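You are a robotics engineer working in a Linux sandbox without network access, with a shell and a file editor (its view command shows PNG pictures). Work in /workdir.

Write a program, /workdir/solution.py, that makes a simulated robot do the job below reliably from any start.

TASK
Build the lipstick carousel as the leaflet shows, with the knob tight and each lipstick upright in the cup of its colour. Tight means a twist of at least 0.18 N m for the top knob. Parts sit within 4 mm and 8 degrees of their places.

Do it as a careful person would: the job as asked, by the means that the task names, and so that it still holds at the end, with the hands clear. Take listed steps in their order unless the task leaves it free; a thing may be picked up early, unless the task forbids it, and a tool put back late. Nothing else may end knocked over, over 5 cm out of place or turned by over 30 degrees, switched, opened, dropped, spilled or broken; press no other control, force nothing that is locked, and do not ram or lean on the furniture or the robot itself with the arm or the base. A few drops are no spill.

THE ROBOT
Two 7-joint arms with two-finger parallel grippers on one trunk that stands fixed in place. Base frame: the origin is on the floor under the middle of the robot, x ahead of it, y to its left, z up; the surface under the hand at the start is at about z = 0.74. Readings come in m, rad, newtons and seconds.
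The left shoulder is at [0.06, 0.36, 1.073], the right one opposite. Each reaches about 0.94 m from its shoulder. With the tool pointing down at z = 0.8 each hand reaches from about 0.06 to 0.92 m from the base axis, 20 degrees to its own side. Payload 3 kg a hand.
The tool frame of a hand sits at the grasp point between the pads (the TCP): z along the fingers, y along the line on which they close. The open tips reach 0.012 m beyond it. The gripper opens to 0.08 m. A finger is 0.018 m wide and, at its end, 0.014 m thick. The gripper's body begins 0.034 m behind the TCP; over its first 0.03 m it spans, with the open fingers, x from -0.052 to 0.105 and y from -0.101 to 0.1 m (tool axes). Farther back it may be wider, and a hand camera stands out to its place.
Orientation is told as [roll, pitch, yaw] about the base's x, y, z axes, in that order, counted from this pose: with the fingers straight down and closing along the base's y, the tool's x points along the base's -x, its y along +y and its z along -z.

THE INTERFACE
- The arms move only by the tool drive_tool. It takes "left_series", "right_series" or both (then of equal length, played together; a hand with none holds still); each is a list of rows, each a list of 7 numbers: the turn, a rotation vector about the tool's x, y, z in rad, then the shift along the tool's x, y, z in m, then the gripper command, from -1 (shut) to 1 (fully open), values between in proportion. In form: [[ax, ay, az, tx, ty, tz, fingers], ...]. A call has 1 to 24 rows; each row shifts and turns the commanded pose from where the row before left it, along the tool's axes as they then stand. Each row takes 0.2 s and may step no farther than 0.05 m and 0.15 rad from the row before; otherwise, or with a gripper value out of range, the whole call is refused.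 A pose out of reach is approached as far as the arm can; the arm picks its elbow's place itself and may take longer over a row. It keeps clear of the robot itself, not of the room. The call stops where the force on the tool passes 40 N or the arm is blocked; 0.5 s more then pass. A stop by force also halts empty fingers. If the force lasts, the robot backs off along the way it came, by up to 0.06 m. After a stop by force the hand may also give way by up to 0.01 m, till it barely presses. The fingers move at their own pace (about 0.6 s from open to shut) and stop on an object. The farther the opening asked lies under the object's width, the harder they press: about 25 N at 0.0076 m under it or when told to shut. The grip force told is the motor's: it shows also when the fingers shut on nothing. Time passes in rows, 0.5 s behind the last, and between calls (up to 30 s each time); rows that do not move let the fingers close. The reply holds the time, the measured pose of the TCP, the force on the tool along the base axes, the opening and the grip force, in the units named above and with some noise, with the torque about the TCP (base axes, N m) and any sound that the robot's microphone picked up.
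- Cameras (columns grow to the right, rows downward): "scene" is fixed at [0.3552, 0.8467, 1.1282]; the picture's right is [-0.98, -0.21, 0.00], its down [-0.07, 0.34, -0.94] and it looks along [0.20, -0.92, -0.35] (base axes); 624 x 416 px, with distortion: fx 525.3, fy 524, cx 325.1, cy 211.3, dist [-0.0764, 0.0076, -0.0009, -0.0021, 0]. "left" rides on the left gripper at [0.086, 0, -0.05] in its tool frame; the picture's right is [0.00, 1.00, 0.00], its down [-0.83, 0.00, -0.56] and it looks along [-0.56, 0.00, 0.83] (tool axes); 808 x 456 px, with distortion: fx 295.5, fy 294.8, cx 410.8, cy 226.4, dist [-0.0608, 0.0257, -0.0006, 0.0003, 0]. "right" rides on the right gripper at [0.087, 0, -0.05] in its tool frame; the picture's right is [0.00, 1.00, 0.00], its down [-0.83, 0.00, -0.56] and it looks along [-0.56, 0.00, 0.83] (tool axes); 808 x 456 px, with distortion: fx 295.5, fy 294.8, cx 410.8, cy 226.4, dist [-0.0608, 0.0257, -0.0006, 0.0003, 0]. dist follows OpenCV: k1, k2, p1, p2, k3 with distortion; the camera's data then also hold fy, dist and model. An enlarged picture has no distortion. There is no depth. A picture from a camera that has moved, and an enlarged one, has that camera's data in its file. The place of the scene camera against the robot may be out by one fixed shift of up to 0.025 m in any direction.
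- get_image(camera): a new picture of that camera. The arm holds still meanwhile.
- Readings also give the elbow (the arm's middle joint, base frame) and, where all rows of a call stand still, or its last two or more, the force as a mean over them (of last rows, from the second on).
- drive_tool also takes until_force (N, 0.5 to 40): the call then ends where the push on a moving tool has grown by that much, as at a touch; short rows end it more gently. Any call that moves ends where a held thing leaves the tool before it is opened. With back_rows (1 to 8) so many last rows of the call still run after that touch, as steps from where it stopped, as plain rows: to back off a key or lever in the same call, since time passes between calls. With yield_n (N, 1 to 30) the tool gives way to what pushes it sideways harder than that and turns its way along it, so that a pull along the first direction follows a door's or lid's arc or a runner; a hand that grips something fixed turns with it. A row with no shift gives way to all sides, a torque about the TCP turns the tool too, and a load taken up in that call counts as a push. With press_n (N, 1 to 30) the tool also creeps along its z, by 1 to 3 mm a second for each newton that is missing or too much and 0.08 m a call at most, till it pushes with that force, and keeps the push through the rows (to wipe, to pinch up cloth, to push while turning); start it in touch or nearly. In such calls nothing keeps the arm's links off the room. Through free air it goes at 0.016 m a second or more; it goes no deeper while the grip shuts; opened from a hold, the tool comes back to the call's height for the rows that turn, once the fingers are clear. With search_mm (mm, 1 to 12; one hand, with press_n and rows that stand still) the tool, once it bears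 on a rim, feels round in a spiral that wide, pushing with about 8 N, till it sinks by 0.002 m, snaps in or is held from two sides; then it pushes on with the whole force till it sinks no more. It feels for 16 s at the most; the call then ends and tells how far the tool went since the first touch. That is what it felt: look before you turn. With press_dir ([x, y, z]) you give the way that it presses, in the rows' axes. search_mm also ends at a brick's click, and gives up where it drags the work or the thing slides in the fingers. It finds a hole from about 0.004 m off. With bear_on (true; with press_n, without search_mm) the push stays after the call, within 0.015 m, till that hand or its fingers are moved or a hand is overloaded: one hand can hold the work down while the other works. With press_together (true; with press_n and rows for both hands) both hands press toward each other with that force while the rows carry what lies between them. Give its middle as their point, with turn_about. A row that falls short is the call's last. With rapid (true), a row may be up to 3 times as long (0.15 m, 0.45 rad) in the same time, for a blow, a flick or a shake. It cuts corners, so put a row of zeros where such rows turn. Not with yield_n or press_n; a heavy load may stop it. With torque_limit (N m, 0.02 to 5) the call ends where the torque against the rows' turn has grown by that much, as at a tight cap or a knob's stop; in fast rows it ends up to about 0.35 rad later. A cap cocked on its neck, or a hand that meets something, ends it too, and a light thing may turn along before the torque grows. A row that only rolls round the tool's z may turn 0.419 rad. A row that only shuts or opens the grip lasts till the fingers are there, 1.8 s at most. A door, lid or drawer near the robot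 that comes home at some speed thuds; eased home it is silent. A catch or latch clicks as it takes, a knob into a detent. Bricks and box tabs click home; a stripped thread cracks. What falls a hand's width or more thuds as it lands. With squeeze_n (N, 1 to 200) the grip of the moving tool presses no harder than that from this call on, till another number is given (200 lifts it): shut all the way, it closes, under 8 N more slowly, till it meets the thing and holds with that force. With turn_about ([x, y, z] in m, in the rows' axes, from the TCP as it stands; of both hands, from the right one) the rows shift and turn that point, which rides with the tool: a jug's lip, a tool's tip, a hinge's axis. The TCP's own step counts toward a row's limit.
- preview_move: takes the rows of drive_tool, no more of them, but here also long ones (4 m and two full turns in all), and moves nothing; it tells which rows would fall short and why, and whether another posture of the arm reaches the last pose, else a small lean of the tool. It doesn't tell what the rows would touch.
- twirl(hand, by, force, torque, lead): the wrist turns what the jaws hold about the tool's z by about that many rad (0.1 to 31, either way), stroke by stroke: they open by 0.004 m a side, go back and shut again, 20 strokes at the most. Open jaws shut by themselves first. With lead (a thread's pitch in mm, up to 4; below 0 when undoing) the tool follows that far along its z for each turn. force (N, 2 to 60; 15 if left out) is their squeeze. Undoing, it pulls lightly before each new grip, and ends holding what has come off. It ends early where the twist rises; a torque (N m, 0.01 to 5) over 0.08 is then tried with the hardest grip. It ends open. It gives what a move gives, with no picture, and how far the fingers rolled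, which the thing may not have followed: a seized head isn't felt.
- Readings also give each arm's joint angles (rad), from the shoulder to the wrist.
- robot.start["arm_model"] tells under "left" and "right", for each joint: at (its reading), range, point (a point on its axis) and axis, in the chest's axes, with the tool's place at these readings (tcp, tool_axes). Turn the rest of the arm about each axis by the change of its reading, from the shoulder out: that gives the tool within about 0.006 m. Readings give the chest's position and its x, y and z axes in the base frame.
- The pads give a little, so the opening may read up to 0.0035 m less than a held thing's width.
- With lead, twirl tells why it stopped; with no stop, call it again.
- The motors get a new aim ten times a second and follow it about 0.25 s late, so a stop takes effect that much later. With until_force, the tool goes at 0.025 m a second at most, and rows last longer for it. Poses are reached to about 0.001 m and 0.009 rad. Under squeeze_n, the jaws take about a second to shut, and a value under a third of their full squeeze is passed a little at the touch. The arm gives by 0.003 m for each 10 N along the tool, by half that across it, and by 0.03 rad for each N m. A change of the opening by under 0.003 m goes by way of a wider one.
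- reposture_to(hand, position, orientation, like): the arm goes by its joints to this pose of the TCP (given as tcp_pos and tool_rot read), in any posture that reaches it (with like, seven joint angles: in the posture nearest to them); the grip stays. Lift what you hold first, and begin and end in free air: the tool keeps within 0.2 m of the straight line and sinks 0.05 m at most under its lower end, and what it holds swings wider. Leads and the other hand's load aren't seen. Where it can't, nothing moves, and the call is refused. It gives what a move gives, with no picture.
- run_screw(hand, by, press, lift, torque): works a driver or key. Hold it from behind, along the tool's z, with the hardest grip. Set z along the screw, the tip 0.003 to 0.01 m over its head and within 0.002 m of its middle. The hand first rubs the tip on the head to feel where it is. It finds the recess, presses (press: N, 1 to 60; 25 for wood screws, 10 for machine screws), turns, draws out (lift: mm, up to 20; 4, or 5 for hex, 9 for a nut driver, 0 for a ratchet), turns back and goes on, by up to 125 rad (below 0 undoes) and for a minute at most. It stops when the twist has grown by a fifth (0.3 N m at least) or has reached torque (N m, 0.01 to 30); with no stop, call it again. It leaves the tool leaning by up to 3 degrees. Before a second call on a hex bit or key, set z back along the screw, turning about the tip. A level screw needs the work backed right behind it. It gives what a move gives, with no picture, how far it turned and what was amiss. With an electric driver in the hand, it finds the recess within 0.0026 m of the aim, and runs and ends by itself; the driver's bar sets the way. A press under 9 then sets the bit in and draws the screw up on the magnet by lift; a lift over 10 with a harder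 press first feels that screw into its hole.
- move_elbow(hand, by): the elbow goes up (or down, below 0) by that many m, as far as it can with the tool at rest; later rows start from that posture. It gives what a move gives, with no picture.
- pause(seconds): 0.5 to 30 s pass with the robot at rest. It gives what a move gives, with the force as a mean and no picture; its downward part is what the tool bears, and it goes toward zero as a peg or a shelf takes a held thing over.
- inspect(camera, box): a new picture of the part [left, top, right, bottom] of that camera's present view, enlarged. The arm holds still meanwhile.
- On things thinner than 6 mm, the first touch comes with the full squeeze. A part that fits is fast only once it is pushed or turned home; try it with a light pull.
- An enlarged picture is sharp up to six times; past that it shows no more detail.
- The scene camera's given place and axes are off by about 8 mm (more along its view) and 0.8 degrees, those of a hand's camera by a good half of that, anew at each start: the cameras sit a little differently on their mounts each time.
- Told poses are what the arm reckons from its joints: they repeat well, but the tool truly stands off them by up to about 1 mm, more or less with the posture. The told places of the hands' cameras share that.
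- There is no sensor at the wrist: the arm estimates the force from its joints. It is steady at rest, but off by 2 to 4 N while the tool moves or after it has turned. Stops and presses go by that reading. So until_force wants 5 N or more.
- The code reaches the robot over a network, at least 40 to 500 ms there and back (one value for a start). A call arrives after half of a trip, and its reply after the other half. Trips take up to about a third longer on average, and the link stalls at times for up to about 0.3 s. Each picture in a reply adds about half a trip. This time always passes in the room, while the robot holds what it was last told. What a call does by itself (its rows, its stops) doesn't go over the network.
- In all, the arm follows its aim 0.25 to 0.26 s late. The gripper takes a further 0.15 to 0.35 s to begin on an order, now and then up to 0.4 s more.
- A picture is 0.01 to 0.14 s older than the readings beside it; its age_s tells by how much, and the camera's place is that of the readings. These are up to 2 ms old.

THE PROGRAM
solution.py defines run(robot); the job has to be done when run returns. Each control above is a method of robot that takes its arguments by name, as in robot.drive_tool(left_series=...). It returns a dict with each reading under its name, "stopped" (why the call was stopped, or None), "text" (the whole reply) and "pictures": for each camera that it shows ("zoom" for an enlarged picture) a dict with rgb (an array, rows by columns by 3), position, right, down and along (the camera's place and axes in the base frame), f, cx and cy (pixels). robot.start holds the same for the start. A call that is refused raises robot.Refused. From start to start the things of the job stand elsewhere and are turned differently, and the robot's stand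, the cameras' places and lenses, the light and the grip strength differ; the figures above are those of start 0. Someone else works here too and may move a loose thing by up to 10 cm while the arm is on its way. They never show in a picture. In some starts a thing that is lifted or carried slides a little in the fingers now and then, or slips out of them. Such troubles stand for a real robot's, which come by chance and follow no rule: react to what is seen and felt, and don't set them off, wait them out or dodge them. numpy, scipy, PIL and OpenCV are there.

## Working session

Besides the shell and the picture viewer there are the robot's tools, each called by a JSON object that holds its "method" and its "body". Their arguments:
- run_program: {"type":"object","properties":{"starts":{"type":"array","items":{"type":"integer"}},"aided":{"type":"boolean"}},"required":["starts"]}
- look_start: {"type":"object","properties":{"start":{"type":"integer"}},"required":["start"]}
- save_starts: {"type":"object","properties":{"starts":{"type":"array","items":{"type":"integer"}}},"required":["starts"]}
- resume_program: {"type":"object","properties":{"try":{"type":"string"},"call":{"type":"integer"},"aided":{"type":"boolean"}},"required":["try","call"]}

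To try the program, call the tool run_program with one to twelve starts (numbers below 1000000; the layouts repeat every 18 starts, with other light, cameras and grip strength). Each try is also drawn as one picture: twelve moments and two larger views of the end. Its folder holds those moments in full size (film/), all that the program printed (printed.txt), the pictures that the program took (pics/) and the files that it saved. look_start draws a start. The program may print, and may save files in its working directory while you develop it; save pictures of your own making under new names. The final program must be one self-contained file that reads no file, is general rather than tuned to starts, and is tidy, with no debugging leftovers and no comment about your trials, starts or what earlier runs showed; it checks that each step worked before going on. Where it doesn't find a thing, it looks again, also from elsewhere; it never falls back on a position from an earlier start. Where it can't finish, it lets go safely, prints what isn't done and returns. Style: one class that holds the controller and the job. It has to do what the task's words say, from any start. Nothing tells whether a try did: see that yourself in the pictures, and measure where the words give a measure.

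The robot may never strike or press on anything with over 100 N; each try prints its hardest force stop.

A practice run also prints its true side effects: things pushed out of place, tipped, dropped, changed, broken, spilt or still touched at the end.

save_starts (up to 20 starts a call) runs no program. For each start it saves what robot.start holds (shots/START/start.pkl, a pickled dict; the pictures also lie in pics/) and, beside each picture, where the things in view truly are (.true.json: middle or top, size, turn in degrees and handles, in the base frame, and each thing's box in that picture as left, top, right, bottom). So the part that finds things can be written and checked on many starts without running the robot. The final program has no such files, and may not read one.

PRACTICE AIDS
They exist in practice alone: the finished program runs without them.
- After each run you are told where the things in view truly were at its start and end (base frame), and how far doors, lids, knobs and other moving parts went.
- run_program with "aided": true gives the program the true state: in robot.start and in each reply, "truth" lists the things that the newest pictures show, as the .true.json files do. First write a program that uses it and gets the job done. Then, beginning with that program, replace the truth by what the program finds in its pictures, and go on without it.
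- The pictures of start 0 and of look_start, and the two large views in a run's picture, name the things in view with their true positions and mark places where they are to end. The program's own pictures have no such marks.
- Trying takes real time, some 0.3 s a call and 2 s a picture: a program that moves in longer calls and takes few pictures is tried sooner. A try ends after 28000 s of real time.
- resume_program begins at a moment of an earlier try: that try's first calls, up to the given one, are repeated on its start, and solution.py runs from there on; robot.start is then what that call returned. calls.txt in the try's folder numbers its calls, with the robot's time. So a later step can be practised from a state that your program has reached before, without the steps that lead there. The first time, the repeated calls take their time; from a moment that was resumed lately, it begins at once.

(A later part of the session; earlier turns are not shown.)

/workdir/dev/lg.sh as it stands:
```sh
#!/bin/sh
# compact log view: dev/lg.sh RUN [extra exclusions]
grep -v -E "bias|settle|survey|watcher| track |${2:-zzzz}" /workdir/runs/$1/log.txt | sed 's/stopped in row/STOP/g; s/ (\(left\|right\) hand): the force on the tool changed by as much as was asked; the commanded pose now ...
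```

{"method": "run_program", "body": {"starts": [216,221,224,225,226,227,233,229,247,218,231]}}

```text
start 216: the program ran to its end; ended at 967 s after 507 calls; force stops 0; side effects: none; picture: runs/026_start216/film.png
truly, at the start (base frame, m): carousel base middle [0.641, -0.056, 0.822], turned -89.0 degrees; divider middle [0.543, -0.38, 0.766], turned -90.0 degrees; divider middle [0.581, -0.38, 0.766], turned -90.0 degrees; divider middle [0.619, -0.38, 0.766], turned -90.0 degrees; divider middle [0.657, -0.38, 0.766], turned -90.0 degrees; new red lipstick middle [0.689, -0.237, 0.781], turned 163.0 degrees; new orange lipstick middle [0.658, -0.484, 0.776], turned -57.0 degrees; new beige lipstick middle [0.725, -0.48, 0.776], turned 178.0 degrees; new pink lipstick middle [0.481, -0.275, 0.776], turned 79.0 degrees; new purple lipstick middle [0.754, -0.086, 0.776], turned -95.0 degrees; new brown lipstick middle [0.572, -0.469, 0.776], turned -8.0 degrees; thrust bearing middle [0.505, 0.031, 0.744], turned 25.0 degrees; large pink turntable middle [0.621, 0.268, 0.768], turned -92.0 degrees; spacer sleeve middle [0.614, 0.397, 0.751], turned 169.0 degrees; thrust bearing middle [0.483, -0.101, 0.744], turned -105.0 degrees; small cream turntable middle [0.583, -0.258, 0.766], turned -70.0 degrees
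truly, at the end (base frame, m): carousel base middle [0.642, -0.056, 0.822], turned -87.0 degrees; divider middle [0.675, -0.09, 0.791], turned -46.0 degrees; divider middle [0.61, -0.023, 0.791], turned -46.0 degrees; divider middle [0.676, -0.023, 0.791], turned 44.0 degrees; divider middle [0.609, -0.087, 0.791], turned 44.0 degrees; new red lipstick middle [0.671, -0.085, 0.883], turned -154.0 degrees; new orange lipstick middle [0.683, -0.045, 0.883], turned -47.0 degrees; new beige lipstick middle [0.654, -0.013, 0.883], turned -120.0 degrees; new pink lipstick middle [0.611, -0.024, 0.883], turned 20.0 degrees; new purple lipstick middle [0.6, -0.066, 0.883], turned 164.0 degrees; new brown lipstick middle [0.63, -0.096, 0.883], turned 2.0 degrees; thrust bearing middle [0.642, -0.056, 0.762], turned 16.0 degrees; large pink turntable middle [0.642, -0.056, 0.789], turned 134.0 degrees; spacer sleeve middle [0.642, -0.056, 0.823], turned -180.0 degrees; thrust bearing middle [0.642, -0.056, 0.839], turned -77.0 degrees; small cream turntable middle [0.642, -0.055, 0.864], turned -46.0 degrees
Setback: the bearing is not where it was
The carousel is built; the knob took a twist of 0.41 N m.

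start 221: the program ran to its end; ended at 1064 s after 562 calls; force stops 0; side effects: none; picture: runs/026_start221/film.png
truly, at the start (base frame, m): carousel base middle [0.661, 0.034, 0.822], turned -86.0 degrees; divider middle [0.55, -0.267, 0.766], turned -101.0 degrees; divider middle [0.587, -0.275, 0.766], turned -101.0 degrees; divider middle [0.624, -0.282, 0.766], turned -101.0 degrees; divider middle [0.661, -0.289, 0.766], turned -101.0 degrees; new red lipstick middle [0.709, 0.165, 0.776], turned 37.0 degrees; new orange lipstick middle [0.485, -0.232, 0.776], turned -96.0 degrees; new beige lipstick middle [0.537, 0.015, 0.776], turned -171.0 degrees; new pink lipstick middle [0.575, -0.393, 0.776], turned -177.0 degrees; new purple lipstick middle [0.47, -0.162, 0.776], turned 48.0 degrees; new brown lipstick middle [0.479, -0.007, 0.776], turned 97.0 degrees; thrust bearing middle [0.505, 0.07, 0.744], turned 153.0 degrees; large pink turntable middle [0.606, 0.382, 0.768], turned -90.0 degrees; spacer sleeve middle [0.925, 0.333, 0.751], turned -156.0 degrees; thrust bearing middle [0.634, 0.177, 0.744], turned 5.0 degrees; small cream turntable middle [0.612, -0.155, 0.766], turned -81.0 degrees
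truly, at the end (base frame, m): carousel base middle [0.661, 0.037, 0.822], turned -86.0 degrees; divider middle [0.692, 0.07, 0.791], turned 46.0 degrees; divider middle [0.628, 0.069, 0.791], turned 136.0 degrees; divider middle [0.694, 0.005, 0.791], turned -44.0 degrees; divider middle [0.629, 0.004, 0.791], turned -134.0 degrees; new red lipstick middle [0.632, 0.005, 0.883], turned 3.0 degrees; new orange lipstick middle [0.674, -0.004, 0.883], turned -25.0 degrees; new beige lipstick middle [0.702, 0.027, 0.883], turned -164.0 degrees; new pink lipstick middle [0.691, 0.069, 0.883], turned -144.0 degrees; new purple lipstick middle [0.649, 0.079, 0.883], turned 111.0 degrees; new brown lipstick middle [0.619, 0.046, 0.883], turned 53.0 degrees; large pink turntable middle [0.661, 0.037, 0.789], turned -44.0 degrees; spacer sleeve middle [0.661, 0.037, 0.823], turned -23.0 degrees; small cream turntable middle [0.661, 0.037, 0.864], turned -133.0 degrees; black collar middle [0.66, 0.037, 0.891], turned -39.0 degrees; top knob middle [0.661, 0.037, 0.906], turned -83.0 degrees
Setback: the fingers do not get down beside the knob
Setback: the fingers do not get down beside the knob
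Setback: the fingers do not get down beside the knob
Setback: the fingers do not get down beside the knob
The carousel is built; the knob took a twist of 0.54 N m.

start 224: the program ran to its end; ended at 871 s after 458 calls; force stops 0; side effects: none; picture: runs/026_start224/film.png
truly, at the start (base frame, m): carousel base middle [0.586, -0.082, 0.822], turned 87.0 degrees; divider middle [0.443, -0.43, 0.766], turned -90.0 degrees; divider middle [0.481, -0.43, 0.766], turned -90.0 degrees; divider middle [0.519, -0.43, 0.766], turned -90.0 degrees; divider middle [0.557, -0.43, 0.766], turned -90.0 degrees; new red lipstick middle [0.386, -0.452, 0.776], turned -134.0 degrees; new orange lipstick middle [0.402, -0.541, 0.776], turned 155.0 degrees; new beige lipstick middle [0.673, -0.277, 0.776], turned 90.0 degrees; new pink lipstick middle [0.553, -0.512, 0.776], turned -147.0 degrees; new purple lipstick middle [0.362, -0.311, 0.776], turned 26.0 degrees; new brown lipstick middle [0.406, -0.124, 0.776], turned 154.0 degrees; thrust bearing middle [0.392, -0.068, 0.744], turned -114.0 degrees; large pink turntable middle [0.493, 0.281, 0.768], turned -98.0 degrees; spacer sleeve middle [0.482, -0.155, 0.751], turned -25.0 degrees; thrust bearing middle [0.758, 0.177, 0.744], turned 140.0 degrees; small cream turntable middle [0.483, -0.308, 0.766], turned -70.0 degrees
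truly, at the end (base frame, m): carousel base middle [0.588, -0.08, 0.822], turned 88.0 degrees; divider middle [0.558, -0.115, 0.791], turned 50.0 degrees; divider middle [0.623, -0.11, 0.791], turned 139.0 degrees; divider middle [0.618, -0.044, 0.791], turned 49.0 degrees; divider middle [0.553, -0.05, 0.791], turned 139.0 degrees; new red lipstick middle [0.618, -0.11, 0.883], turned -62.0 degrees; new orange lipstick middle [0.628, -0.068, 0.883], turned -175.0 degrees; new beige lipstick middle [0.598, -0.039, 0.883], turned 150.0 degrees; new pink lipstick middle [0.557, -0.051, 0.883], turned 169.0 degrees; new purple lipstick middle [0.546, -0.093, 0.883], turned 61.0 degrees; new brown lipstick middle [0.577, -0.122, 0.883], turned 120.0 degrees; thrust bearing middle [0.588, -0.081, 0.839], turned 177.0 degrees; large pink turntable middle [0.588, -0.08, 0.789], turned -41.0 degrees; spacer sleeve middle [0.587, -0.081, 0.823], turned 9.0 degrees; thrust bearing middle [0.588, -0.081, 0.762], turned 107.0 degrees; small cream turntable middle [0.587, -0.081, 0.864], turned -44.0 degrees
The carousel is built; the knob took a twist of 0.42 N m.

start 225: the program ran to its end; ended at 960 s after 505 calls; force stops 0; side effects: none; picture: runs/026_start225/film.png
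truly, at the start (base frame, m): carousel base middle [0.569, -0.022, 0.822], turned 163.0 degrees; divider middle [0.599, -0.407, 0.766], turned -90.0 degrees; divider middle [0.637, -0.406, 0.766], turned -90.0 degrees; divider middle [0.675, -0.406, 0.766], turned -90.0 degrees; divider middle [0.713, -0.406, 0.766], turned -90.0 degrees; new red lipstick middle [0.821, -0.144, 0.776], turned 168.0 degrees; new orange lipstick middle [0.59, -0.13, 0.776], turned -174.0 degrees; new beige lipstick middle [0.533, -0.374, 0.776], turned 133.0 degrees; new pink lipstick middle [0.699, -0.111, 0.776], turned -3.0 degrees; new purple lipstick middle [0.755, -0.098, 0.776], turned 107.0 degrees; new brown lipstick middle [0.689, -0.04, 0.776], turned 75.0 degrees; thrust bearing middle [0.69, 0.061, 0.744], turned -28.0 degrees; large pink turntable middle [0.656, 0.29, 0.768], turned -91.0 degrees; spacer sleeve middle [0.558, 0.086, 0.751], turned 94.0 degrees; thrust bearing middle [0.791, -0.031, 0.744], turned -67.0 degrees; small cream turntable middle [0.638, -0.284, 0.766], turned -70.0 degrees
truly, at the end (base frame, m): carousel base middle [0.57, -0.021, 0.822], turned 165.0 degrees; divider middle [0.6, 0.016, 0.791], turned 50.0 degrees; divider middle [0.541, -0.056, 0.791], turned -129.0 degrees; divider middle [0.606, -0.05, 0.791], turned 140.0 degrees; divider middle [0.534, 0.009, 0.791], turned 140.0 degrees; new red lipstick middle [0.601, -0.05, 0.883], turned -116.0 degrees; new orange lipstick middle [0.612, -0.009, 0.883], turned 162.0 degrees; new beige lipstick middle [0.58, 0.022, 0.883], turned -171.0 degrees; new pink lipstick middle [0.54, 0.009, 0.883], turned -117.0 degrees; new purple lipstick middle [0.529, -0.033, 0.883], turned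 89.0 degrees; new brown lipstick middle [0.56, -0.062, 0.883], turned -38.0 degrees; large pink turntable middle [0.57, -0.021, 0.789], turned -40.0 degrees; spacer sleeve middle [0.571, -0.021, 0.823], turned 111.0 degrees; small cream turntable middle [0.57, -0.021, 0.864], turned -44.0 degrees; black collar middle [0.57, -0.022, 0.891], turned -144.0 degrees; top knob middle [0.57, -0.021, 0.906], turned -160.0 degrees
The carousel is built; the knob took a twist of 0.48 N m.

start 226: the program ran to its end; ended at 924 s after 472 calls; force stops 0; side effects: none; picture: runs/026_start226/film.png
truly, at the start (base frame, m): carousel base middle [0.648, -0.018, 0.822], turned 26.0 degrees; divider middle [0.493, -0.38, 0.766], turned -90.0 degrees; divider middle [0.531, -0.38, 0.766], turned -90.0 degrees; divider middle [0.569, -0.38, 0.766], turned -90.0 degrees; divider middle [0.607, -0.38, 0.766], turned -90.0 degrees; new red lipstick middle [0.646, -0.237, 0.781], turned -119.0 degrees; new orange lipstick middle [0.423, -0.272, 0.776], turned -122.0 degrees; new beige lipstick middle [0.531, -0.297, 0.781], turned -174.0 degrees; new pink lipstick middle [0.44, -0.388, 0.776], turned -104.0 degrees; new purple lipstick middle [0.625, -0.5, 0.776], turned -30.0 degrees; new brown lipstick middle [0.644, -0.327, 0.781], turned -93.0 degrees; thrust bearing middle [0.435, 0.176, 0.744], turned -165.0 degrees; large pink turntable middle [0.562, 0.274, 0.768], turned -91.0 degrees; spacer sleeve middle [0.617, 0.425, 0.751], turned -20.0 degrees; thrust bearing middle [0.468, 0.077, 0.744], turned -164.0 degrees; small cream turntable middle [0.464, -0.113, 0.761], turned 112.0 degrees
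truly, at the end (base frame, m): carousel base middle [0.646, -0.014, 0.822], turned 23.0 degrees; divider middle [0.678, -0.047, 0.791], turned -46.0 degrees; divider middle [0.678, 0.018, 0.791], turned 44.0 degrees; divider middle [0.613, -0.047, 0.791], turned -136.0 degrees; divider middle [0.614, 0.019, 0.791], turned 134.0 degrees; new red lipstick middle [0.62, 0.021, 0.883], turned -77.0 degrees; new orange lipstick middle [0.604, -0.019, 0.883], turned -145.0 degrees; new beige lipstick middle [0.629, -0.053, 0.883], turned -135.0 degrees; new pink lipstick middle [0.672, -0.048, 0.883], turned -167.0 degrees; new purple lipstick middle [0.69, -0.009, 0.883], turned -23.0 degrees; new brown lipstick middle [0.664, 0.026, 0.883], turned -81.0 degrees; thrust bearing middle [0.646, -0.015, 0.839], turned 120.0 degrees; large pink turntable middle [0.646, -0.014, 0.789], turned -46.0 degrees; spacer sleeve middle [0.646, -0.015, 0.823], turned -70.0 degrees; thrust bearing middle [0.645, -0.014, 0.762], turned -157.0 degrees; small cream turntable middle [0.646, -0.014, 0.864], turned 127.0 degrees
The carousel is built; the knob took a twist of 0.37 N m.

start 227: the program ran to its end; ended at 990 s after 505 calls; force stops 0; side effects: none; picture: runs/026_start227/film.png
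truly, at the start (base frame, m): carousel base middle [0.603, 0.084, 0.822], turned 80.0 degrees; divider middle [0.505, -0.275, 0.766], turned -89.0 degrees; divider middle [0.543, -0.274, 0.766], turned -89.0 degrees; divider middle [0.581, -0.273, 0.766], turned -89.0 degrees; divider middle [0.619, -0.272, 0.766], turned -89.0 degrees; new red lipstick middle [0.445, 0.024, 0.776], turned -114.0 degrees; new orange lipstick middle [0.485, 0.076, 0.776], turned -61.0 degrees; new beige lipstick middle [0.592, -0.363, 0.776], turned 82.0 degrees; new pink lipstick middle [0.543, -0.371, 0.776], turned -96.0 degrees; new purple lipstick middle [0.676, 0.197, 0.776], turned -80.0 degrees; new brown lipstick middle [0.698, -0.05, 0.776], turned 18.0 degrees; thrust bearing middle [0.758, 0.427, 0.744], turned 61.0 degrees; large pink turntable middle [0.502, 0.379, 0.768], turned -87.0 degrees; spacer sleeve middle [0.472, 0.147, 0.751], turned -95.0 degrees; thrust bearing middle [0.499, -0.032, 0.744], turned 37.0 degrees; small cream turntable middle [0.543, -0.152, 0.766], turned -69.0 degrees
truly, at the end (base frame, m): carousel base middle [0.604, 0.085, 0.822], turned 78.0 degrees; divider middle [0.574, 0.121, 0.791], turned 131.0 degrees; divider middle [0.635, 0.049, 0.791], turned -49.0 degrees; divider middle [0.641, 0.116, 0.791], turned 41.0 degrees; divider middle [0.569, 0.054, 0.791], turned -140.0 degrees; new red lipstick middle [0.633, 0.055, 0.883], turned -89.0 degrees; new orange lipstick middle [0.645, 0.096, 0.883], turned -57.0 degrees; new beige lipstick middle [0.615, 0.126, 0.883], turned 131.0 degrees; new pink lipstick middle [0.573, 0.116, 0.883], turned -100.0 degrees; new purple lipstick middle [0.562, 0.075, 0.883], turned -126.0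 degrees; new brown lipstick middle [0.592, 0.045, 0.883], turned -63.0 degrees; large pink turntable middle [0.604, 0.085, 0.789], turned 131.0 degrees; spacer sleeve middle [0.604, 0.085, 0.823], turned -101.0 degrees; small cream turntable middle [0.603, 0.085, 0.864], turned -46.0 degrees; black collar middle [0.603, 0.086, 0.891], turned -28.0 degrees; top knob middle [0.604, 0.085, 0.906], turned 36.0 degrees
Setback: the pink lipstick does not sit in the fingers
The carousel is built; the knob took a twist of 0.40 N m.

start 233: the program ran to its end; ended at 937 s after 455 calls; force stops 0; side effects: none; picture: runs/026_start233/film.png
truly, at the start (base frame, m): carousel base middle [0.664, 0.022, 0.822], turned 177.0 degrees; divider middle [0.489, -0.285, 0.766], turned -88.0 degrees; divider middle [0.527, -0.283, 0.766], turned -88.0 degrees; divider middle [0.565, -0.282, 0.766], turned -88.0 degrees; divider middle [0.603, -0.28, 0.766], turned -88.0 degrees; new red lipstick middle [0.56, 0.087, 0.776], turned -168.0 degrees; new orange lipstick middle [0.569, -0.426, 0.776], turned 144.0 degrees; new beige lipstick middle [0.754, -0.252, 0.776], turned -37.0 degrees; new pink lipstick middle [0.426, 0.062, 0.776], turned -16.0 degrees; new purple lipstick middle [0.541, 0.146, 0.776], turned -162.0 degrees; new brown lipstick middle [0.426, -0.194, 0.776], turned -17.0 degrees; thrust bearing middle [0.482, 0.071, 0.744], turned -32.0 degrees; large pink turntable middle [0.516, 0.425, 0.768], turned -89.0 degrees; spacer sleeve middle [0.501, 0.007, 0.751], turned 75.0 degrees; thrust bearing middle [0.698, 0.191, 0.744], turned -133.0 degrees; small cream turntable middle [0.582, -0.161, 0.766], turned -86.0 degrees
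truly, at the end (base frame, m): carousel base middle [0.663, 0.025, 0.822], turned 177.0 degrees; divider middle [0.633, -0.009, 0.791], turned -132.0 degrees; divider middle [0.697, -0.005, 0.791], turned -41.0 degrees; divider middle [0.695, 0.06, 0.791], turned 48.0 degrees; divider middle [0.629, 0.056, 0.791], turned 138.0 degrees; new red lipstick middle [0.633, -0.006, 0.883], turned 152.0 degrees; new orange lipstick middle [0.674, -0.017, 0.883], turned -131.0 degrees; new beige lipstick middle [0.704, 0.013, 0.883], turned -26.0 degrees; new pink lipstick middle [0.694, 0.055, 0.883], turned -46.0 degrees; new purple lipstick middle [0.652, 0.066, 0.883], turned -143.0 degrees; new brown lipstick middle [0.622, 0.036, 0.883], turned -41.0 degrees; large pink turntable middle [0.663, 0.025, 0.789], turned -42.0 degrees; spacer sleeve middle [0.663, 0.025, 0.823], turned 131.0 degrees; small cream turntable middle [0.663, 0.025, 0.864], turned -135.0 degrees; black collar middle [0.663, 0.025, 0.891], turned 145.0 degrees; top knob middle [0.663, 0.025, 0.906], turned 9.0 degrees
The carousel is built; the knob took a twist of 0.26 N m.

start 229: the program ran to its end; ended at 1063 s after 515 calls; force stops 0; side effects: none; picture: runs/026_start229/film.png
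truly, at the start (base frame, m): carousel base middle [0.672, 0.044, 0.822], turned -83.0 degrees; divider middle [0.543, -0.28, 0.766], turned -90.0 degrees; divider middle [0.581, -0.28, 0.766], turned -90.0 degrees; divider middle [0.619, -0.28, 0.766], turned -90.0 degrees; divider middle [0.657, -0.28, 0.766], turned -90.0 degrees; new red lipstick middle [0.738, -0.405, 0.776], turned 117.0 degrees; new orange lipstick middle [0.513, 0.158, 0.776], turned 23.0 degrees; new beige lipstick middle [0.771, -0.055, 0.776], turned -136.0 degrees; new pink lipstick middle [0.66, -0.414, 0.776], turned -99.0 degrees; new purple lipstick middle [0.682, -0.168, 0.781], turned 45.0 degrees; new brown lipstick middle [0.542, -0.041, 0.776], turned -121.0 degrees; thrust bearing middle [0.802, 0.522, 0.744], turned -45.0 degrees; large pink turntable middle [0.615, 0.375, 0.768], turned -90.0 degrees; spacer sleeve middle [0.751, 0.205, 0.751], turned -110.0 degrees; thrust bearing middle [0.523, 0.077, 0.744], turned 35.0 degrees; small cream turntable middle [0.583, -0.158, 0.766], turned -70.0 degrees
truly, at the end (base frame, m): carousel base middle [0.676, 0.044, 0.822], turned -86.0 degrees; divider middle [0.643, 0.011, 0.791], turned -135.0 degrees; divider middle [0.708, 0.077, 0.791], turned 45.0 degrees; divider middle [0.643, 0.077, 0.791], turned 135.0 degrees; divider middle [0.708, 0.012, 0.791], turned -45.0 degrees; new red lipstick middle [0.644, 0.016, 0.883], turned 135.0 degrees; new orange lipstick middle [0.684, 0.002, 0.883], turned 39.0 degrees; new beige lipstick middle [0.716, 0.03, 0.883], turned -119.0 degrees; new pink lipstick middle [0.708, 0.073, 0.883], turned -78.0 degrees; new purple lipstick middle [0.667, 0.087, 0.883], turned 106.0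 degrees; new brown lipstick middle [0.635, 0.058, 0.883], turned -165.0 degrees; large pink turntable middle [0.676, 0.044, 0.789], turned -45.0 degrees; spacer sleeve middle [0.676, 0.044, 0.823], turned -173.0 degrees; small cream turntable middle [0.676, 0.044, 0.864], turned -139.0 degrees; black collar middle [0.676, 0.044, 0.891], turned -48.0 degrees; top knob middle [0.676, 0.044, 0.906], turned -148.0 degrees
Setback: the bearing is not where it was
Setback: the fingers do not get down beside the washer
The carousel is built; the knob took a twist of 0.27 N m.

start 247: the program ran to its end; ended at 1108 s after 482 calls; force stops 0; side effects: none; picture: runs/026_start247/film.png
truly, at the start (base frame, m): carousel base middle [0.672, 0.044, 0.822], turned -83.0 degrees; divider middle [0.543, -0.28, 0.766], turned -90.0 degrees; divider middle [0.581, -0.28, 0.766], turned -90.0 degrees; divider middle [0.619, -0.28, 0.766], turned -90.0 degrees; divider middle [0.657, -0.28, 0.766], turned -90.0 degrees; new red lipstick middle [0.738, -0.405, 0.776], turned 117.0 degrees; new orange lipstick middle [0.513, 0.157, 0.776], turned 23.0 degrees; new beige lipstick middle [0.771, -0.055, 0.776], turned -136.0 degrees; new pink lipstick middle [0.66, -0.414, 0.776], turned -99.0 degrees; new purple lipstick middle [0.682, -0.168, 0.781], turned 45.0 degrees; new brown lipstick middle [0.542, -0.042, 0.776], turned -121.0 degrees; thrust bearing middle [0.802, 0.522, 0.744], turned -45.0 degrees; large pink turntable middle [0.615, 0.375, 0.768], turned -90.0 degrees; spacer sleeve middle [0.751, 0.205, 0.751], turned -110.0 degrees; thrust bearing middle [0.523, 0.077, 0.744], turned 35.0 degrees; small cream turntable middle [0.583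, -0.158, 0.766], turned -70.0 degrees
truly, at the end (base frame, m): carousel base middle [0.672, 0.045, 0.822], turned -82.0 degrees; divider middle [0.707, 0.016, 0.791], turned -41.0 degrees; divider middle [0.702, 0.082, 0.791], turned 49.0 degrees; divider middle [0.637, 0.076, 0.791], turned 139.0 degrees; divider middle [0.642, 0.011, 0.791], turned -131.0 degrees; new red lipstick middle [0.643, 0.014, 0.883], turned 135.0 degrees; new orange lipstick middle [0.685, 0.004, 0.883], turned 46.0 degrees; new beige lipstick middle [0.714, 0.037, 0.883], turned -113.0 degrees; new pink lipstick middle [0.7, 0.078, 0.883], turned -71.0 degrees; new purple lipstick middle [0.658, 0.086, 0.883], turned 117.0 degrees; new brown lipstick middle [0.629, 0.055, 0.883], turned -158.0 degrees; large pink turntable middle [0.672, 0.046, 0.789], turned -41.0 degrees; spacer sleeve middle [0.672, 0.045, 0.823], turned -119.0 degrees; small cream turntable middle [0.672, 0.046, 0.864], turned -132.0 degrees; black collar middle [0.672, 0.045, 0.891], turned -10.0 degrees; top knob middle [0.672, 0.045, 0.906], turned 22.0 degrees
Setback: the fingers do not get down beside the washer
The carousel is built; the knob took a twist of 0.43 N m.

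start 218: the program ran to its end; ended at 1227 s after 565 calls; force stops 0; side effects: none; picture: runs/026_start218/film.png
truly, at the start (base frame, m): carousel base middle [0.468, 0.11, 0.822], turned 83.0 degrees; divider middle [0.393, -0.23, 0.766], turned -90.0 degrees; divider middle [0.431, -0.23, 0.766], turned -90.0 degrees; divider middle [0.469, -0.23, 0.766], turned -90.0 degrees; divider middle [0.507, -0.23, 0.766], turned -90.0 degrees; new red lipstick middle [0.32, -0.307, 0.776], turned 102.0 degrees; new orange lipstick middle [0.389, 0.24, 0.776], turned -22.0 degrees; new beige lipstick middle [0.542, -0.354, 0.776], turned -119.0 degrees; new pink lipstick middle [0.622, 0.012, 0.776], turned -98.0 degrees; new purple lipstick middle [0.617, 0.239, 0.776], turned 80.0 degrees; new brown lipstick middle [0.368, 0.035, 0.776], turned -108.0 degrees; thrust bearing middle [0.557, 0.254, 0.744], turned -99.0 degrees; large pink turntable middle [0.466, 0.428, 0.768], turned -92.0 degrees; spacer sleeve middle [0.327, 0.396, 0.751], turned -55.0 degrees; thrust bearing middle [0.364, 0.102, 0.744], turned 90.0 degrees; small cream turntable middle [0.468, -0.113, 0.766], turned -101.0 degrees
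truly, at the end (base frame, m): carousel base middle [0.47, 0.111, 0.822], turned 82.0 degrees; divider middle [0.435, 0.143, 0.791], turned 138.0 degrees; divider middle [0.44, 0.077, 0.791], turned -132.0 degrees; divider middle [0.504, 0.082, 0.791], turned -42.0 degrees; divider middle [0.501, 0.147, 0.791], turned 48.0 degrees; new red lipstick middle [0.439, 0.081, 0.883], turned 112.0 degrees; new orange lipstick middle [0.481, 0.069, 0.883], turned -12.0 degrees; new beige lipstick middle [0.511, 0.099, 0.883], turned -149.0 degrees; new pink lipstick middle [0.501, 0.141, 0.883], turned -63.0 degrees; new purple lipstick middle [0.459, 0.152, 0.883], turned 55.0 degrees; new brown lipstick middle [0.429, 0.122, 0.883], turned -113.0 degrees; large pink turntable middle [0.47, 0.112, 0.789], turned -42.0 degrees; spacer sleeve middle [0.469, 0.111, 0.823], turned -102.0 degrees; small cream turntable middle [0.47, 0.111, 0.864], turned -135.0 degrees; black collar middle [0.47, 0.111, 0.891], turned -24.0 degrees; top knob middle [0.47, 0.111, 0.906], turned 45.0 degrees
Setback: the fingers do not get down beside the bearing
Setback: the fingers do not get down beside the bearing
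Setback: the fingers do not get down beside the bearing
Setback: the fingers do not get down beside the bearing
The carousel is built; the knob took a twist of 0.28 N m.

start 231: the program ran to its end; ended at 234 s after 104 calls; force stops 0; side effects: none; picture: runs/026_start231/film.png
truly, at the start (base frame, m): carousel base middle [0.292, -0.098, 0.822], turned -106.0 degrees; divider middle [0.343, -0.38, 0.766], turned -90.0 degrees; divider middle [0.381, -0.38, 0.766], turned -90.0 degrees; divider middle [0.419, -0.38, 0.766], turned -90.0 degrees; divider middle [0.457, -0.38, 0.766], turned -90.0 degrees; new red lipstick middle [0.288, -0.398, 0.776], turned 72.0 degrees; new orange lipstick middle [0.524, -0.113, 0.776], turned 162.0 degrees; new beige lipstick middle [0.481, -0.135, 0.776], turned 107.0 degrees; new pink lipstick middle [0.436, -0.16, 0.776], turned 110.0 degrees; new purple lipstick middle [0.622, -0.409, 0.776], turned 154.0 degrees; new brown lipstick middle [0.281, -0.49, 0.776], turned 88.0 degrees; thrust bearing middle [0.297, 0.086, 0.744], turned 67.0 degrees; large pink turntable middle [0.422, 0.302, 0.768], turned -87.0 degrees; spacer sleeve middle [0.671, 0.194, 0.751], turned 177.0 degrees; thrust bearing middle [0.531, 0.015, 0.744], turned 136.0 degrees; small cream turntable middle [0.378, -0.49, 0.761], turned 6.0 degrees
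truly, at the end (base frame, m): carousel base middle [0.292, -0.098, 0.822], turned -106.0 degrees; divider middle [0.343, -0.38, 0.766], turned -90.0 degrees; divider middle [0.381, -0.38, 0.766], turned -90.0 degrees; divider middle [0.419, -0.38, 0.766], turned -90.0 degrees; divider middle [0.457, -0.38, 0.766], turned -90.0 degrees; new red lipstick middle [0.288, -0.398, 0.776], turned 72.0 degrees; new orange lipstick middle [0.524, -0.113, 0.776], turned 162.0 degrees; new beige lipstick middle [0.481, -0.135, 0.776], turned 107.0 degrees; new pink lipstick middle [0.436, -0.16, 0.776], turned 110.0 degrees; new purple lipstick middle [0.622, -0.409, 0.776], turned 154.0 degrees; new brown lipstick middle [0.281, -0.49, 0.776], turned 88.0 degrees; large pink turntable middle [0.292, -0.098, 0.789], turned -45.0 degrees; spacer sleeve middle [0.671, 0.194, 0.751], turned 177.0 degrees; thrust bearing middle [0.531, 0.015, 0.744], turned 136.0 degrees; small cream turntable middle [0.378, -0.49, 0.761], turned 6.0 degrees; black collar middle [0.286, 0.226, 0.744], turned -31.0 degrees
Setback: the left arm was stopped: it falls short of its pose
Setback: the left arm was stopped: it falls short of its pose
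Setback: the right arm was stopped: it falls short of its pose
Setback: the right arm was stopped: it falls short of its pose
Setback: the right arm was stopped: it falls short of its pose
Setback: the right arm was stopped: it falls short of its pose
Setback: the right arm was stopped: it falls short of its pose
Setback: the right arm was stopped: it falls short of its pose
Not done: divider, divider, divider, divider, sleeve, bearing, small turntable, washer, knob, red lipstick, orange lipstick, beige lipstick, pink lipstick, purple lipstick, brown lipstick, tightening the knob
```

```bash
cd /workdir; cp -r src dev/src_v6; sh dev/lg.sh 026_start231 "corner" | awk '$1>=60' | sed 's/out of reach, approached as far as the arm can//' | cut -c1-220; sed -n 64,84p runs/026_start231/calls.txt | tr '\n' ';'; echo; sh dev/lg.sh 025_start213 "corner" | awk '$1>=60 && $1<=84' | cut -c1-200
```

```text
63 seat [0. 0.8 1.8] [ 1.3 0.3 -7. ]
63 seat large turntable [0.2908 -0.0959 0.7672] 44.6 0.82/0.88/0.75 0.80/0.80/0.76
63 == divider 150.8 left 3.2 0.018 (0.2273 -2.723) [ 0. 0. 90.1] 
66 pick divider [0.3345 0.2738 0.7417] 91.6 0.88/0.50/1.00
67 T 161 left hand : row 2 (row 2: joint 4, 7 at its end (1 is at the shoulder); short by 0.01 m and 0.0 rad)
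67 SETBACK the left arm was stopped: it falls short of its pose ((0.0181 [0.3403 0.2526 0.8654]) (0.0799 [0.4015 -0.4766 1.0310])) 161
70 elbow (-0.2279 -0.3311 1.225) (0.138 -1.218 0.984 2.813 0.915 1.412 0.572)
71 elbow (-0.059 -0.464 1.359) (0.876 -0.744 0.312 2.89 0.248 0.984 1.129)
73 elbow (-0.191 -0.432 1.269) (0.438 -1.143 0.52 3.033 0.501 1.232 -0.241)
74 TEXT move_elbow 174.8 right hand : row 1
74 elbow (-0.191 -0.432 1.269) (0.438 -1.143 0.52 3.033 0.501 1.232 -0.241)
76 carousel moved [-0.5 -0.8 -1. ]
76 seat [0.4 0.2 0.1] [-4.8 9.4 -8.7]
76 seat divider [0.2580 -0.0631 0.7701] -46.0 -0.09/0.07/0.50 0.03/0.06/0.42 -0.29/0.07/0.43
78 elbow (-0.114 0.6217 1.162) (0.77 -1.438 -0.958 3.03 -0.946 1.491 -0.473)
79 TEXT move_elbow 186.4 left hand : row 1
79 elbow (-0.1191 0.6121 1.177) (0.738 -1.395 -0.93 3.033 -0.916 1.449 -0.499)
81 elbow (-0.002 0.6661 1.17) (1.155 -1.417 -0.932 3.032 -0.923 1.482 0.813)
82 TEXT move_elbow 191.3 left hand : row 1
82 elbow (-0.002 0.6661 1.17) (1.155 -1.415 -0.932 3.032 -0.923 1.482 0.813)
84 found divider [0.3730 0.3546 0.7441] -88.2 lean 90 0.61/0.91/0.79 0.44/0.92/0.79 0.47/0.89/0.79
84 == divider 194.8 left 3.4 0.018 (0.689 -0.3967) [ 0. 0. -90.8] 
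85 elbow (0.093 0.6597 1.197) (1.468 -1.335 -0.892 3.032 -0.88 1.405 2.03)
86 TEXT move_elbow 200.3 left hand : row 1
86 elbow (0.093 0.6597 1.197) (1.468 -1.335 -0.892 3.032 -0.88 1.405 2.03)
88 T 207.7 left hand : row 14 (row 14: joint 1 at its end (1 is at the shoulder); short by 0.023 m and 0.087 rad)
88 SETBACK the left arm was stopped: it falls short of its pose ((0.0184 [0.3027 -0.1142 0.9578]) (0.0799 [0.3506 -0.6486 1.0608])) 207.7
90 T 216.6 right hand : row 13 (row 13: the arm would meet the robot's body; short by 0.004 m and 0.0 rad)
90 SETBACK the right arm was stopped: it falls short of its pose ((0.0184 [0.3500 0.5201 1.0592]) (0.0799 [0.2368 -0.2717 1.0225])) 216.6
90 elbow (0.021 -0.6809 1.119) (1.278 -1.621 -0.726 3.032 -0.738 1.71 1.356)
91 TEXT move_elbow 217.7 right hand : row 1
91 elbow (0.0201 -0.6811 1.119) (1.276 -1.621 -0.728 3.03 -0.737 1.71 1.351)
92 T 218.7 right hand : row 1 (row 1: the arm would meet the robot's body; short by 0.019 m and 0.017 rad)
92 SETBACK the right arm was stopped: it falls short of its pose ((0.0184 [0.3501 0.5203 1.0591]) (0.0799 [0.2367 -0.2717 1.0226])) 218.7
92 elbow (0.0201 -0.6811 1.119) (1.276 -1.621 -0.728 3.03 -0.737 1.71 1.351)
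93 TEXT move_elbow 219.8 right hand : row 1
93 elbow (0.0201 -0.6811 1.119) (1.276 -1.621 -0.728 3.03 -0.737 1.71 1.351)
94 T 220.8 right hand : row 1 (row 1: the arm would meet the robot's body; short by 0.019 m and 0.017 rad)
94 SETBACK the right arm was stopped: it falls short of its pose ((0.0184 [0.3501 0.5203 1.0591]) (0.0799 [0.2367 -0.2717 1.0226])) 220.8
94 elbow (0.0201 -0.6811 1.119) (1.276 -1.621 -0.728 3.03 -0.737 1.71 1.351)
95 TEXT move_elbow 221.9 right hand : row 1
95 elbow (0.0201 -0.6811 1.119) (1.276 -1.621 -0.728 3.03 -0.737 1.71 1.351)
96 T 222.9 right hand : row 1 (row 1: the arm would meet the robot's body; short by 0.019 m and 0.017 rad)
96 SETBACK the right arm was stopped: it falls short of its pose ((0.0184 [0.3501 0.5203 1.0591]) (0.0799 [0.2367 -0.2717 1.0226])) 222.9
96 elbow (0.0201 -0.6811 1.119) (1.276 -1.621 -0.728 3.03 -0.737 1.71 1.351)
97 TEXT move_elbow 224 right hand : row 1
97 elbow (0.0201 -0.6811 1.119) (1.276 -1.621 -0.728 3.03 -0.737 1.71 1.351)
98 T 225 right hand : row 1 (row 1: the arm would meet the robot's body; short by 0.019 m and 0.017 rad)
98 SETBACK the right arm was stopped: it falls short of its pose ((0.0184 [0.3501 0.5203 1.0591]) (0.0799 [0.2367 -0.2717 1.0226])) 225
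98 elbow (0.0201 -0.6811 1.119) (1.276 -1.621 -0.728 3.03 -0.737 1.71 1.351)
99 TEXT move_elbow 226.1 right hand : row 1
99 elbow (0.0201 -0.6811 1.119) (1.276 -1.621 -0.728 3.03 -0.737 1.71 1.351)
100 T 227.2 right hand : row 1 (row 1: the arm would meet the robot's body; short by 0.019 m and 0.017 rad)
100 SETBACK the right arm was stopped: it falls short of its pose ((0.0184 [0.3501 0.5203 1.0591]) (0.0799 [0.2367 -0.2717 1.0226])) 227.2
100 elbow (-0.1051 0.625 1.169) (0.792 -1.41 -0.976 2.63 -0.963 1.698 0.368)
101 elbow (-0.123 0.4699 1.32) (0.286 -0.894 -0.712 2.697 -0.559 1.251 -0.019)
102 elbow (0.0201 -0.6811 1.119) (1.276 -1.62 -0.73 3.03 -0.737 1.709 1.351)
103 TEXT move_elbow 231.6 right hand : row 1
103 elbow (0.0201 -0.6811 1.119) (1.276 -1.62 -0.73 3.03 -0.737 1.709 1.351)
64 157.6 s drive_tool;65 159.4 s drive_tool;66 159.6 s inspect;67 161.0 s drive_tool;68 163.2 s drive_tool;69 168.0 s drive_tool;70 168.3 s get_image;71 170.4 s move_elbow;72 173.3 s drive_tool;73 173.5 s get_image;74 174.8 s move_elbow;75 177.6 s drive_tool;76 177.8 s get_image;77 184.9 s drive_tool;78 185.1 s get_image;79 186.4 s move_elbow;80 189.8 s drive_tool;81 190.1 s get_image;82 191.3 s move_elbow;83 194.8 s drive_tool;84 195.0 s get_image;
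62 lower [-0.7 -0.9 -0.5] None (-0.8 -0.8 -0.8)
66 seat [-0.3 0.6 1.6] [-0.7 -0.4 -1.8]
66 seat large turntable [0.2925 -0.0968 0.7672] 44.9 0.85/0.97/0.77 0.69/0.89/0.76
66 == divider 148.6 right 2.5 0.018 (0.321 2.361) [ 0. 0. -90.1] 
66 elbow (-0.092 0.159 1.28) (2.552 0.852 -1.56 2.257 0.997 1.134 -0.525)
67 TEXT move_elbow 151.4 left hand out of reach, approached as far as the arm can: row 1
67 elbow (0.0468 0.241 1.377) (2.402 0.22 -1.307 2.327 0.319 0.777 -0.082)
71 pick divider [0.4581 -0.3787 0.7455] 90.0 0.90/0.50/0.94
73 pick divider [0.4581 -0.3786 0.7455] 90.0 0.90/0.50/0.94 0.73/0.50/0.89
75 lower [-0.4 0.5 -0.4] None (-0.3 -0.4 -0.7)
76 held [-20.6 0.4 34.9] 0.0035 30.5 (-0.5 0.1 -0.5)
81 in hand [ 0.2 0.9 -0.3] [-2. 1. 0.7]
81 load divider [0.3250 -0.1301 0.8314] -45.3 0.72/0.50/0.65 0.71/0.77/0.60
81 error [ 0.1 0.9 -0. ] [ 0.6 4.3 -4.2]
```

```bash
cd /workdir && sh dev/lg.sh 026_start221 "corner|seat|elbow|carousel moved|in hand|error|found| T |pick" | sed -n '/== knob/,/stroke/p' | cut -c1-130;  sh dev/lg.sh 026_start218 "corner|seat|elbow|carousel moved|in hand|error|found| T |pick" | grep -A3 "== bearing" | cut -c1-130; sh dev/lg.sh 025_start200 "corner|seat|elbow|carousel moved|in hand|error|found| T |pick" | grep -A3 "== bearing" | cut -c1-130; for d in runs/026_*; do r=$(basename $d); echo "$r: $(grep -m1 ' held ' $d/log.txt | sed 's/.*\] //' | cut -d' ' -f2) N: $(grep ' twist ' $d/log.txt | awk '{printf "%.2f%s ", $3, $4=="True"?"*":""}')"; done
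```

```text
234 == knob 435.1 left 1.6 0.04 (0.6356 -1.168) [ 0. 0. 10.] 
240 T 446 STOP 8 force
240 lower [0.5 0.2 9.6] STOP 8 force (1.6 -0.8 0.2)
240 SETBACK the fingers do not get down beside the knob ((0.04 [0.7587 0.2132 0.7636]) (0.0797 [0.6611 -0.3447 1.0313])) 446
253 == knob 468.6 left 4.1 0.04 (0.6354 -0.9061) [ 0. 0. -5.] 
259 T 480.4 STOP 9 force
259 lower [-0.1 -0.1 9.4] STOP 9 force (-1.1 0.3 -0.6)
259 SETBACK the fingers do not get down beside the knob ((0.04 [0.7584 0.2129 0.7634]) (0.0797 [0.6611 -0.3447 1.0313])) 480.4
272 == knob 502.8 left 6 0.08 (0.6173 1.471) [ 0. 0. -140.] 
279 T 521.4 STOP 11 force
279 lower [ 0.3 -0.3 4.9] STOP 11 force (0.9 1.2 0.3)
279 SETBACK the fingers do not get down beside the knob ((0.08 [0.7436 0.2298 0.7595]) (0.0797 [0.6611 -0.3447 1.0313])) 521.4
292 == knob 543.3 left 7.1 0.04 (0.6556 -0.8173) [ 6. 0. -10.] 
298 T 559.1 STOP 10 force
298 lower [0.6 0.2 7.9] STOP 10 force (0.5 1 -0.2)
298 SETBACK the fingers do not get down beside the knob ((0.04 [0.7591 0.2132 0.7629]) (0.0797 [0.6611 -0.3447 1.0313])) 559.1
311 == knob 581.5 left 7.3 0.04 (0.5696 -2.646) [ 45. 0. 125.] 
317 lower [-0.5 0.1 0.2] None (0.6 -1.9 1.2)
318 held [-11.7 -0.4 12.1] 0.0261 32.9 (0 -1.7 1.2)
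323 load knob [0.6623 0.0352 0.9244] 0.54/0.85/0.37 0.00/0.50/0.00
326 lower [0.3268 -0.6695 1.1718] None (1.4 -2.7 1.8)
337 stroke 1.7 [0.6613 0.0336 0.9114] 0.0254 (-7.6 0.7 13.4)
46 == bearing 122.3 right 4.4 0.0536 (0.4779 0.9899) [ 0. 0. 45.] 
53 lower [-0.1 -0.6 0.4] None (0.6 0.1 1.7)
54 held [-0.6 0.3 13.9] 0.0398 38.5 (1.2 0.5 0.6)
58 load bearing [0.4668 0.1111 0.9220] 0.70/0.74/0.58 0.61/0.13/0.49
--
185 == bearing 418.1 left 4.3 0.0536 (0.4347 1.883) [ 0. 0. -165.] 
191 T 433.2 STOP 5 force
191 lower [-0.2 0.5 7.6] STOP 5 force (-1.3 0.4 1.3)
191 SETBACK the fingers do not get down beside the bearing ((0.0536 [0.5564 0.2536 0.7610]) (0.0798 [0.4668 -0.2694 1.0299])) 433.
205 == bearing 460.6 left 6.1 0.0536 (0.4167 0.3532) [ 12. 0. -70.] 
211 T 477.1 STOP 5 force
211 lower [0.7 0.3 6.9] STOP 5 force (-0.5 -1.5 0.1)
211 SETBACK the fingers do not get down beside the bearing ((0.0536 [0.5586 0.2536 0.7621]) (0.0798 [0.4668 -0.2695 1.0299])) 477.
225 == bearing 503.5 left 6.4 0.0536 (0.4344 -1.521) [ 0. 0. 30.] 
231 T 517.6 STOP 4 force
231 lower [0.2 0. 7. ] STOP 4 force (-0.7 0.3 -1.7)
231 SETBACK the fingers do not get down beside the bearing ((0.0536 [0.5569 0.2540 0.7614]) (0.0798 [0.4668 -0.2693 1.0299])) 517.
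244 == bearing 544 left 8.4 0.0536 (0.4344 1.97) [ 0. 0. -170.] 
251 T 566.4 STOP 4 force
251 lower [-0.6 -0.4 6.9] STOP 4 force (-0.7 0.3 1.2)
251 SETBACK the fingers do not get down beside the bearing ((0.0536 [0.5560 0.2527 0.7607]) (0.0798 [0.4669 -0.2694 1.0299])) 566.
264 == bearing 592.7 left 8.7 0.0536 (0.4288 -2.12) [45. 0. 95.] 
270 lower [-0.2 0.2 0.2] None (0.4 1.4 1.2)
271 held [-11.3 0.1 11.9] 0.0396 37.7 (0.4 1.5 0.9)
276 load bearing [0.4682 0.1103 0.9212] 0.83/0.87/0.58 0.80/0.64/0.34
46 == bearing 126.6 right 5 0.0536 (0.4803 -0.6972) [ 6. 0. 145.] 
53 lower [-0.2 -0.1 -0.6] None (-0.2 1.5 1.4)
54 held [-1.4 0.2 13.9] 0.0393 28.9 (0.9 0.6 1)
58 load bearing [0.4686 0.1129 0.9221] 0.68/0.73/0.56 0.66/0.52/0.47
--
192 == bearing 445.6 left 6 0.0536 (0.4362 1.885) [ 0. 0. -165.] 
198 T 463.4 STOP 3 force
198 lower [-0.1 -0.3 8.7] STOP 3 force (-1.9 -1.7 -0.8)
198 SETBACK the fingers do not get down beside the bearing ((0.054 [0.5586 0.2531 0.7621]) (0.08 [0.4702 -0.2691 1.0286])) 463.4
212 == bearing 492.2 left 7.5 0.0536 (0.4148 0.5504) [ 20. 0. -75.] 
218 lower [ 0.1 0. -0.2] None (-0.3 0.6 0.9)
219 held [ 5.6 0.3 14.7] 0.0393 29.5 (0.9 1 0.4)
223 load bearing [0.4695 0.1109 0.9220] 0.60/0.49/0.56 0.74/0.67/0.49
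026_start216: 24.5 N: 0.00 0.00 0.00 0.00 0.00 0.00 0.00 0.00 0.00 0.05 0.00 -0.02 0.07 -0.04 -0.13 0.06 0.22* 0.41* 
026_start218: 38.2 N: 0.00 0.00 0.00 0.00 0.00 0.00 0.00 0.00 0.00 -0.01 -0.01 -0.04 -0.04 0.01 -0.01 0.01 0.18* 0.28* 
026_start221: 33.6 N: 0.00 0.00 0.00 0.00 0.00 0.00 0.00 0.00 0.00 0.00 -0.01 -0.03 -0.02 -0.01 0.02 0.00 -0.02 0.02 0.30* 0.54* 
026_start224: 35.5 N: 0.00 0.00 0.00 0.00 0.00 0.00 0.00 0.00 0.00 0.11 -0.03 0.03 0.01 0.09 0.01 0.21* 0.42* 
026_start225: 38.1 N: 0.00 0.00 0.00 0.00 0.00 0.00 0.00 0.00 0.00 0.02 0.01 0.02 0.02 -0.05 -0.02 0.02 0.48* 0.40* 
026_start226: 38.1 N: 0.00 0.00 0.00 0.00 0.00 0.00 0.00 0.00 0.00 0.00 -0.02 0.02 0.00 -0.02 0.02 -0.01 0.18* 0.20* 0.37* 
026_start227: 29.8 N: 0.00 0.00 0.00 0.00 0.00 0.00 0.00 0.00 0.00 0.00 0.12 -0.05 0.08 0.00 -0.05 0.11 0.40* 0.37* 
026_start229: 23.2 N: 0.00* 0.01 0.01 0.01 0.01 0.01 0.01 0.01 0.01* 0.01 0.01* 0.00 0.03 0.06 -0.06 -0.03 0.25* 0.05 0.27* 
026_start231: 29.1 N: 
026_start233: 39.9 N: 0.00 0.00* 0.03 0.03 0.03 0.03 0.03 0.03 0.03 0.03 0.03 -0.01 -0.04 -0.02 0.01 -0.02 0.18* 0.26* 
026_start247: 44.3 N: 0.00 0.00 0.00 0.00 0.00 0.00 0.00 0.00 0.00* 0.03 0.17 -0.09 -0.08 -0.04 -0.11 0.16 0.30* 0.43* 
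```

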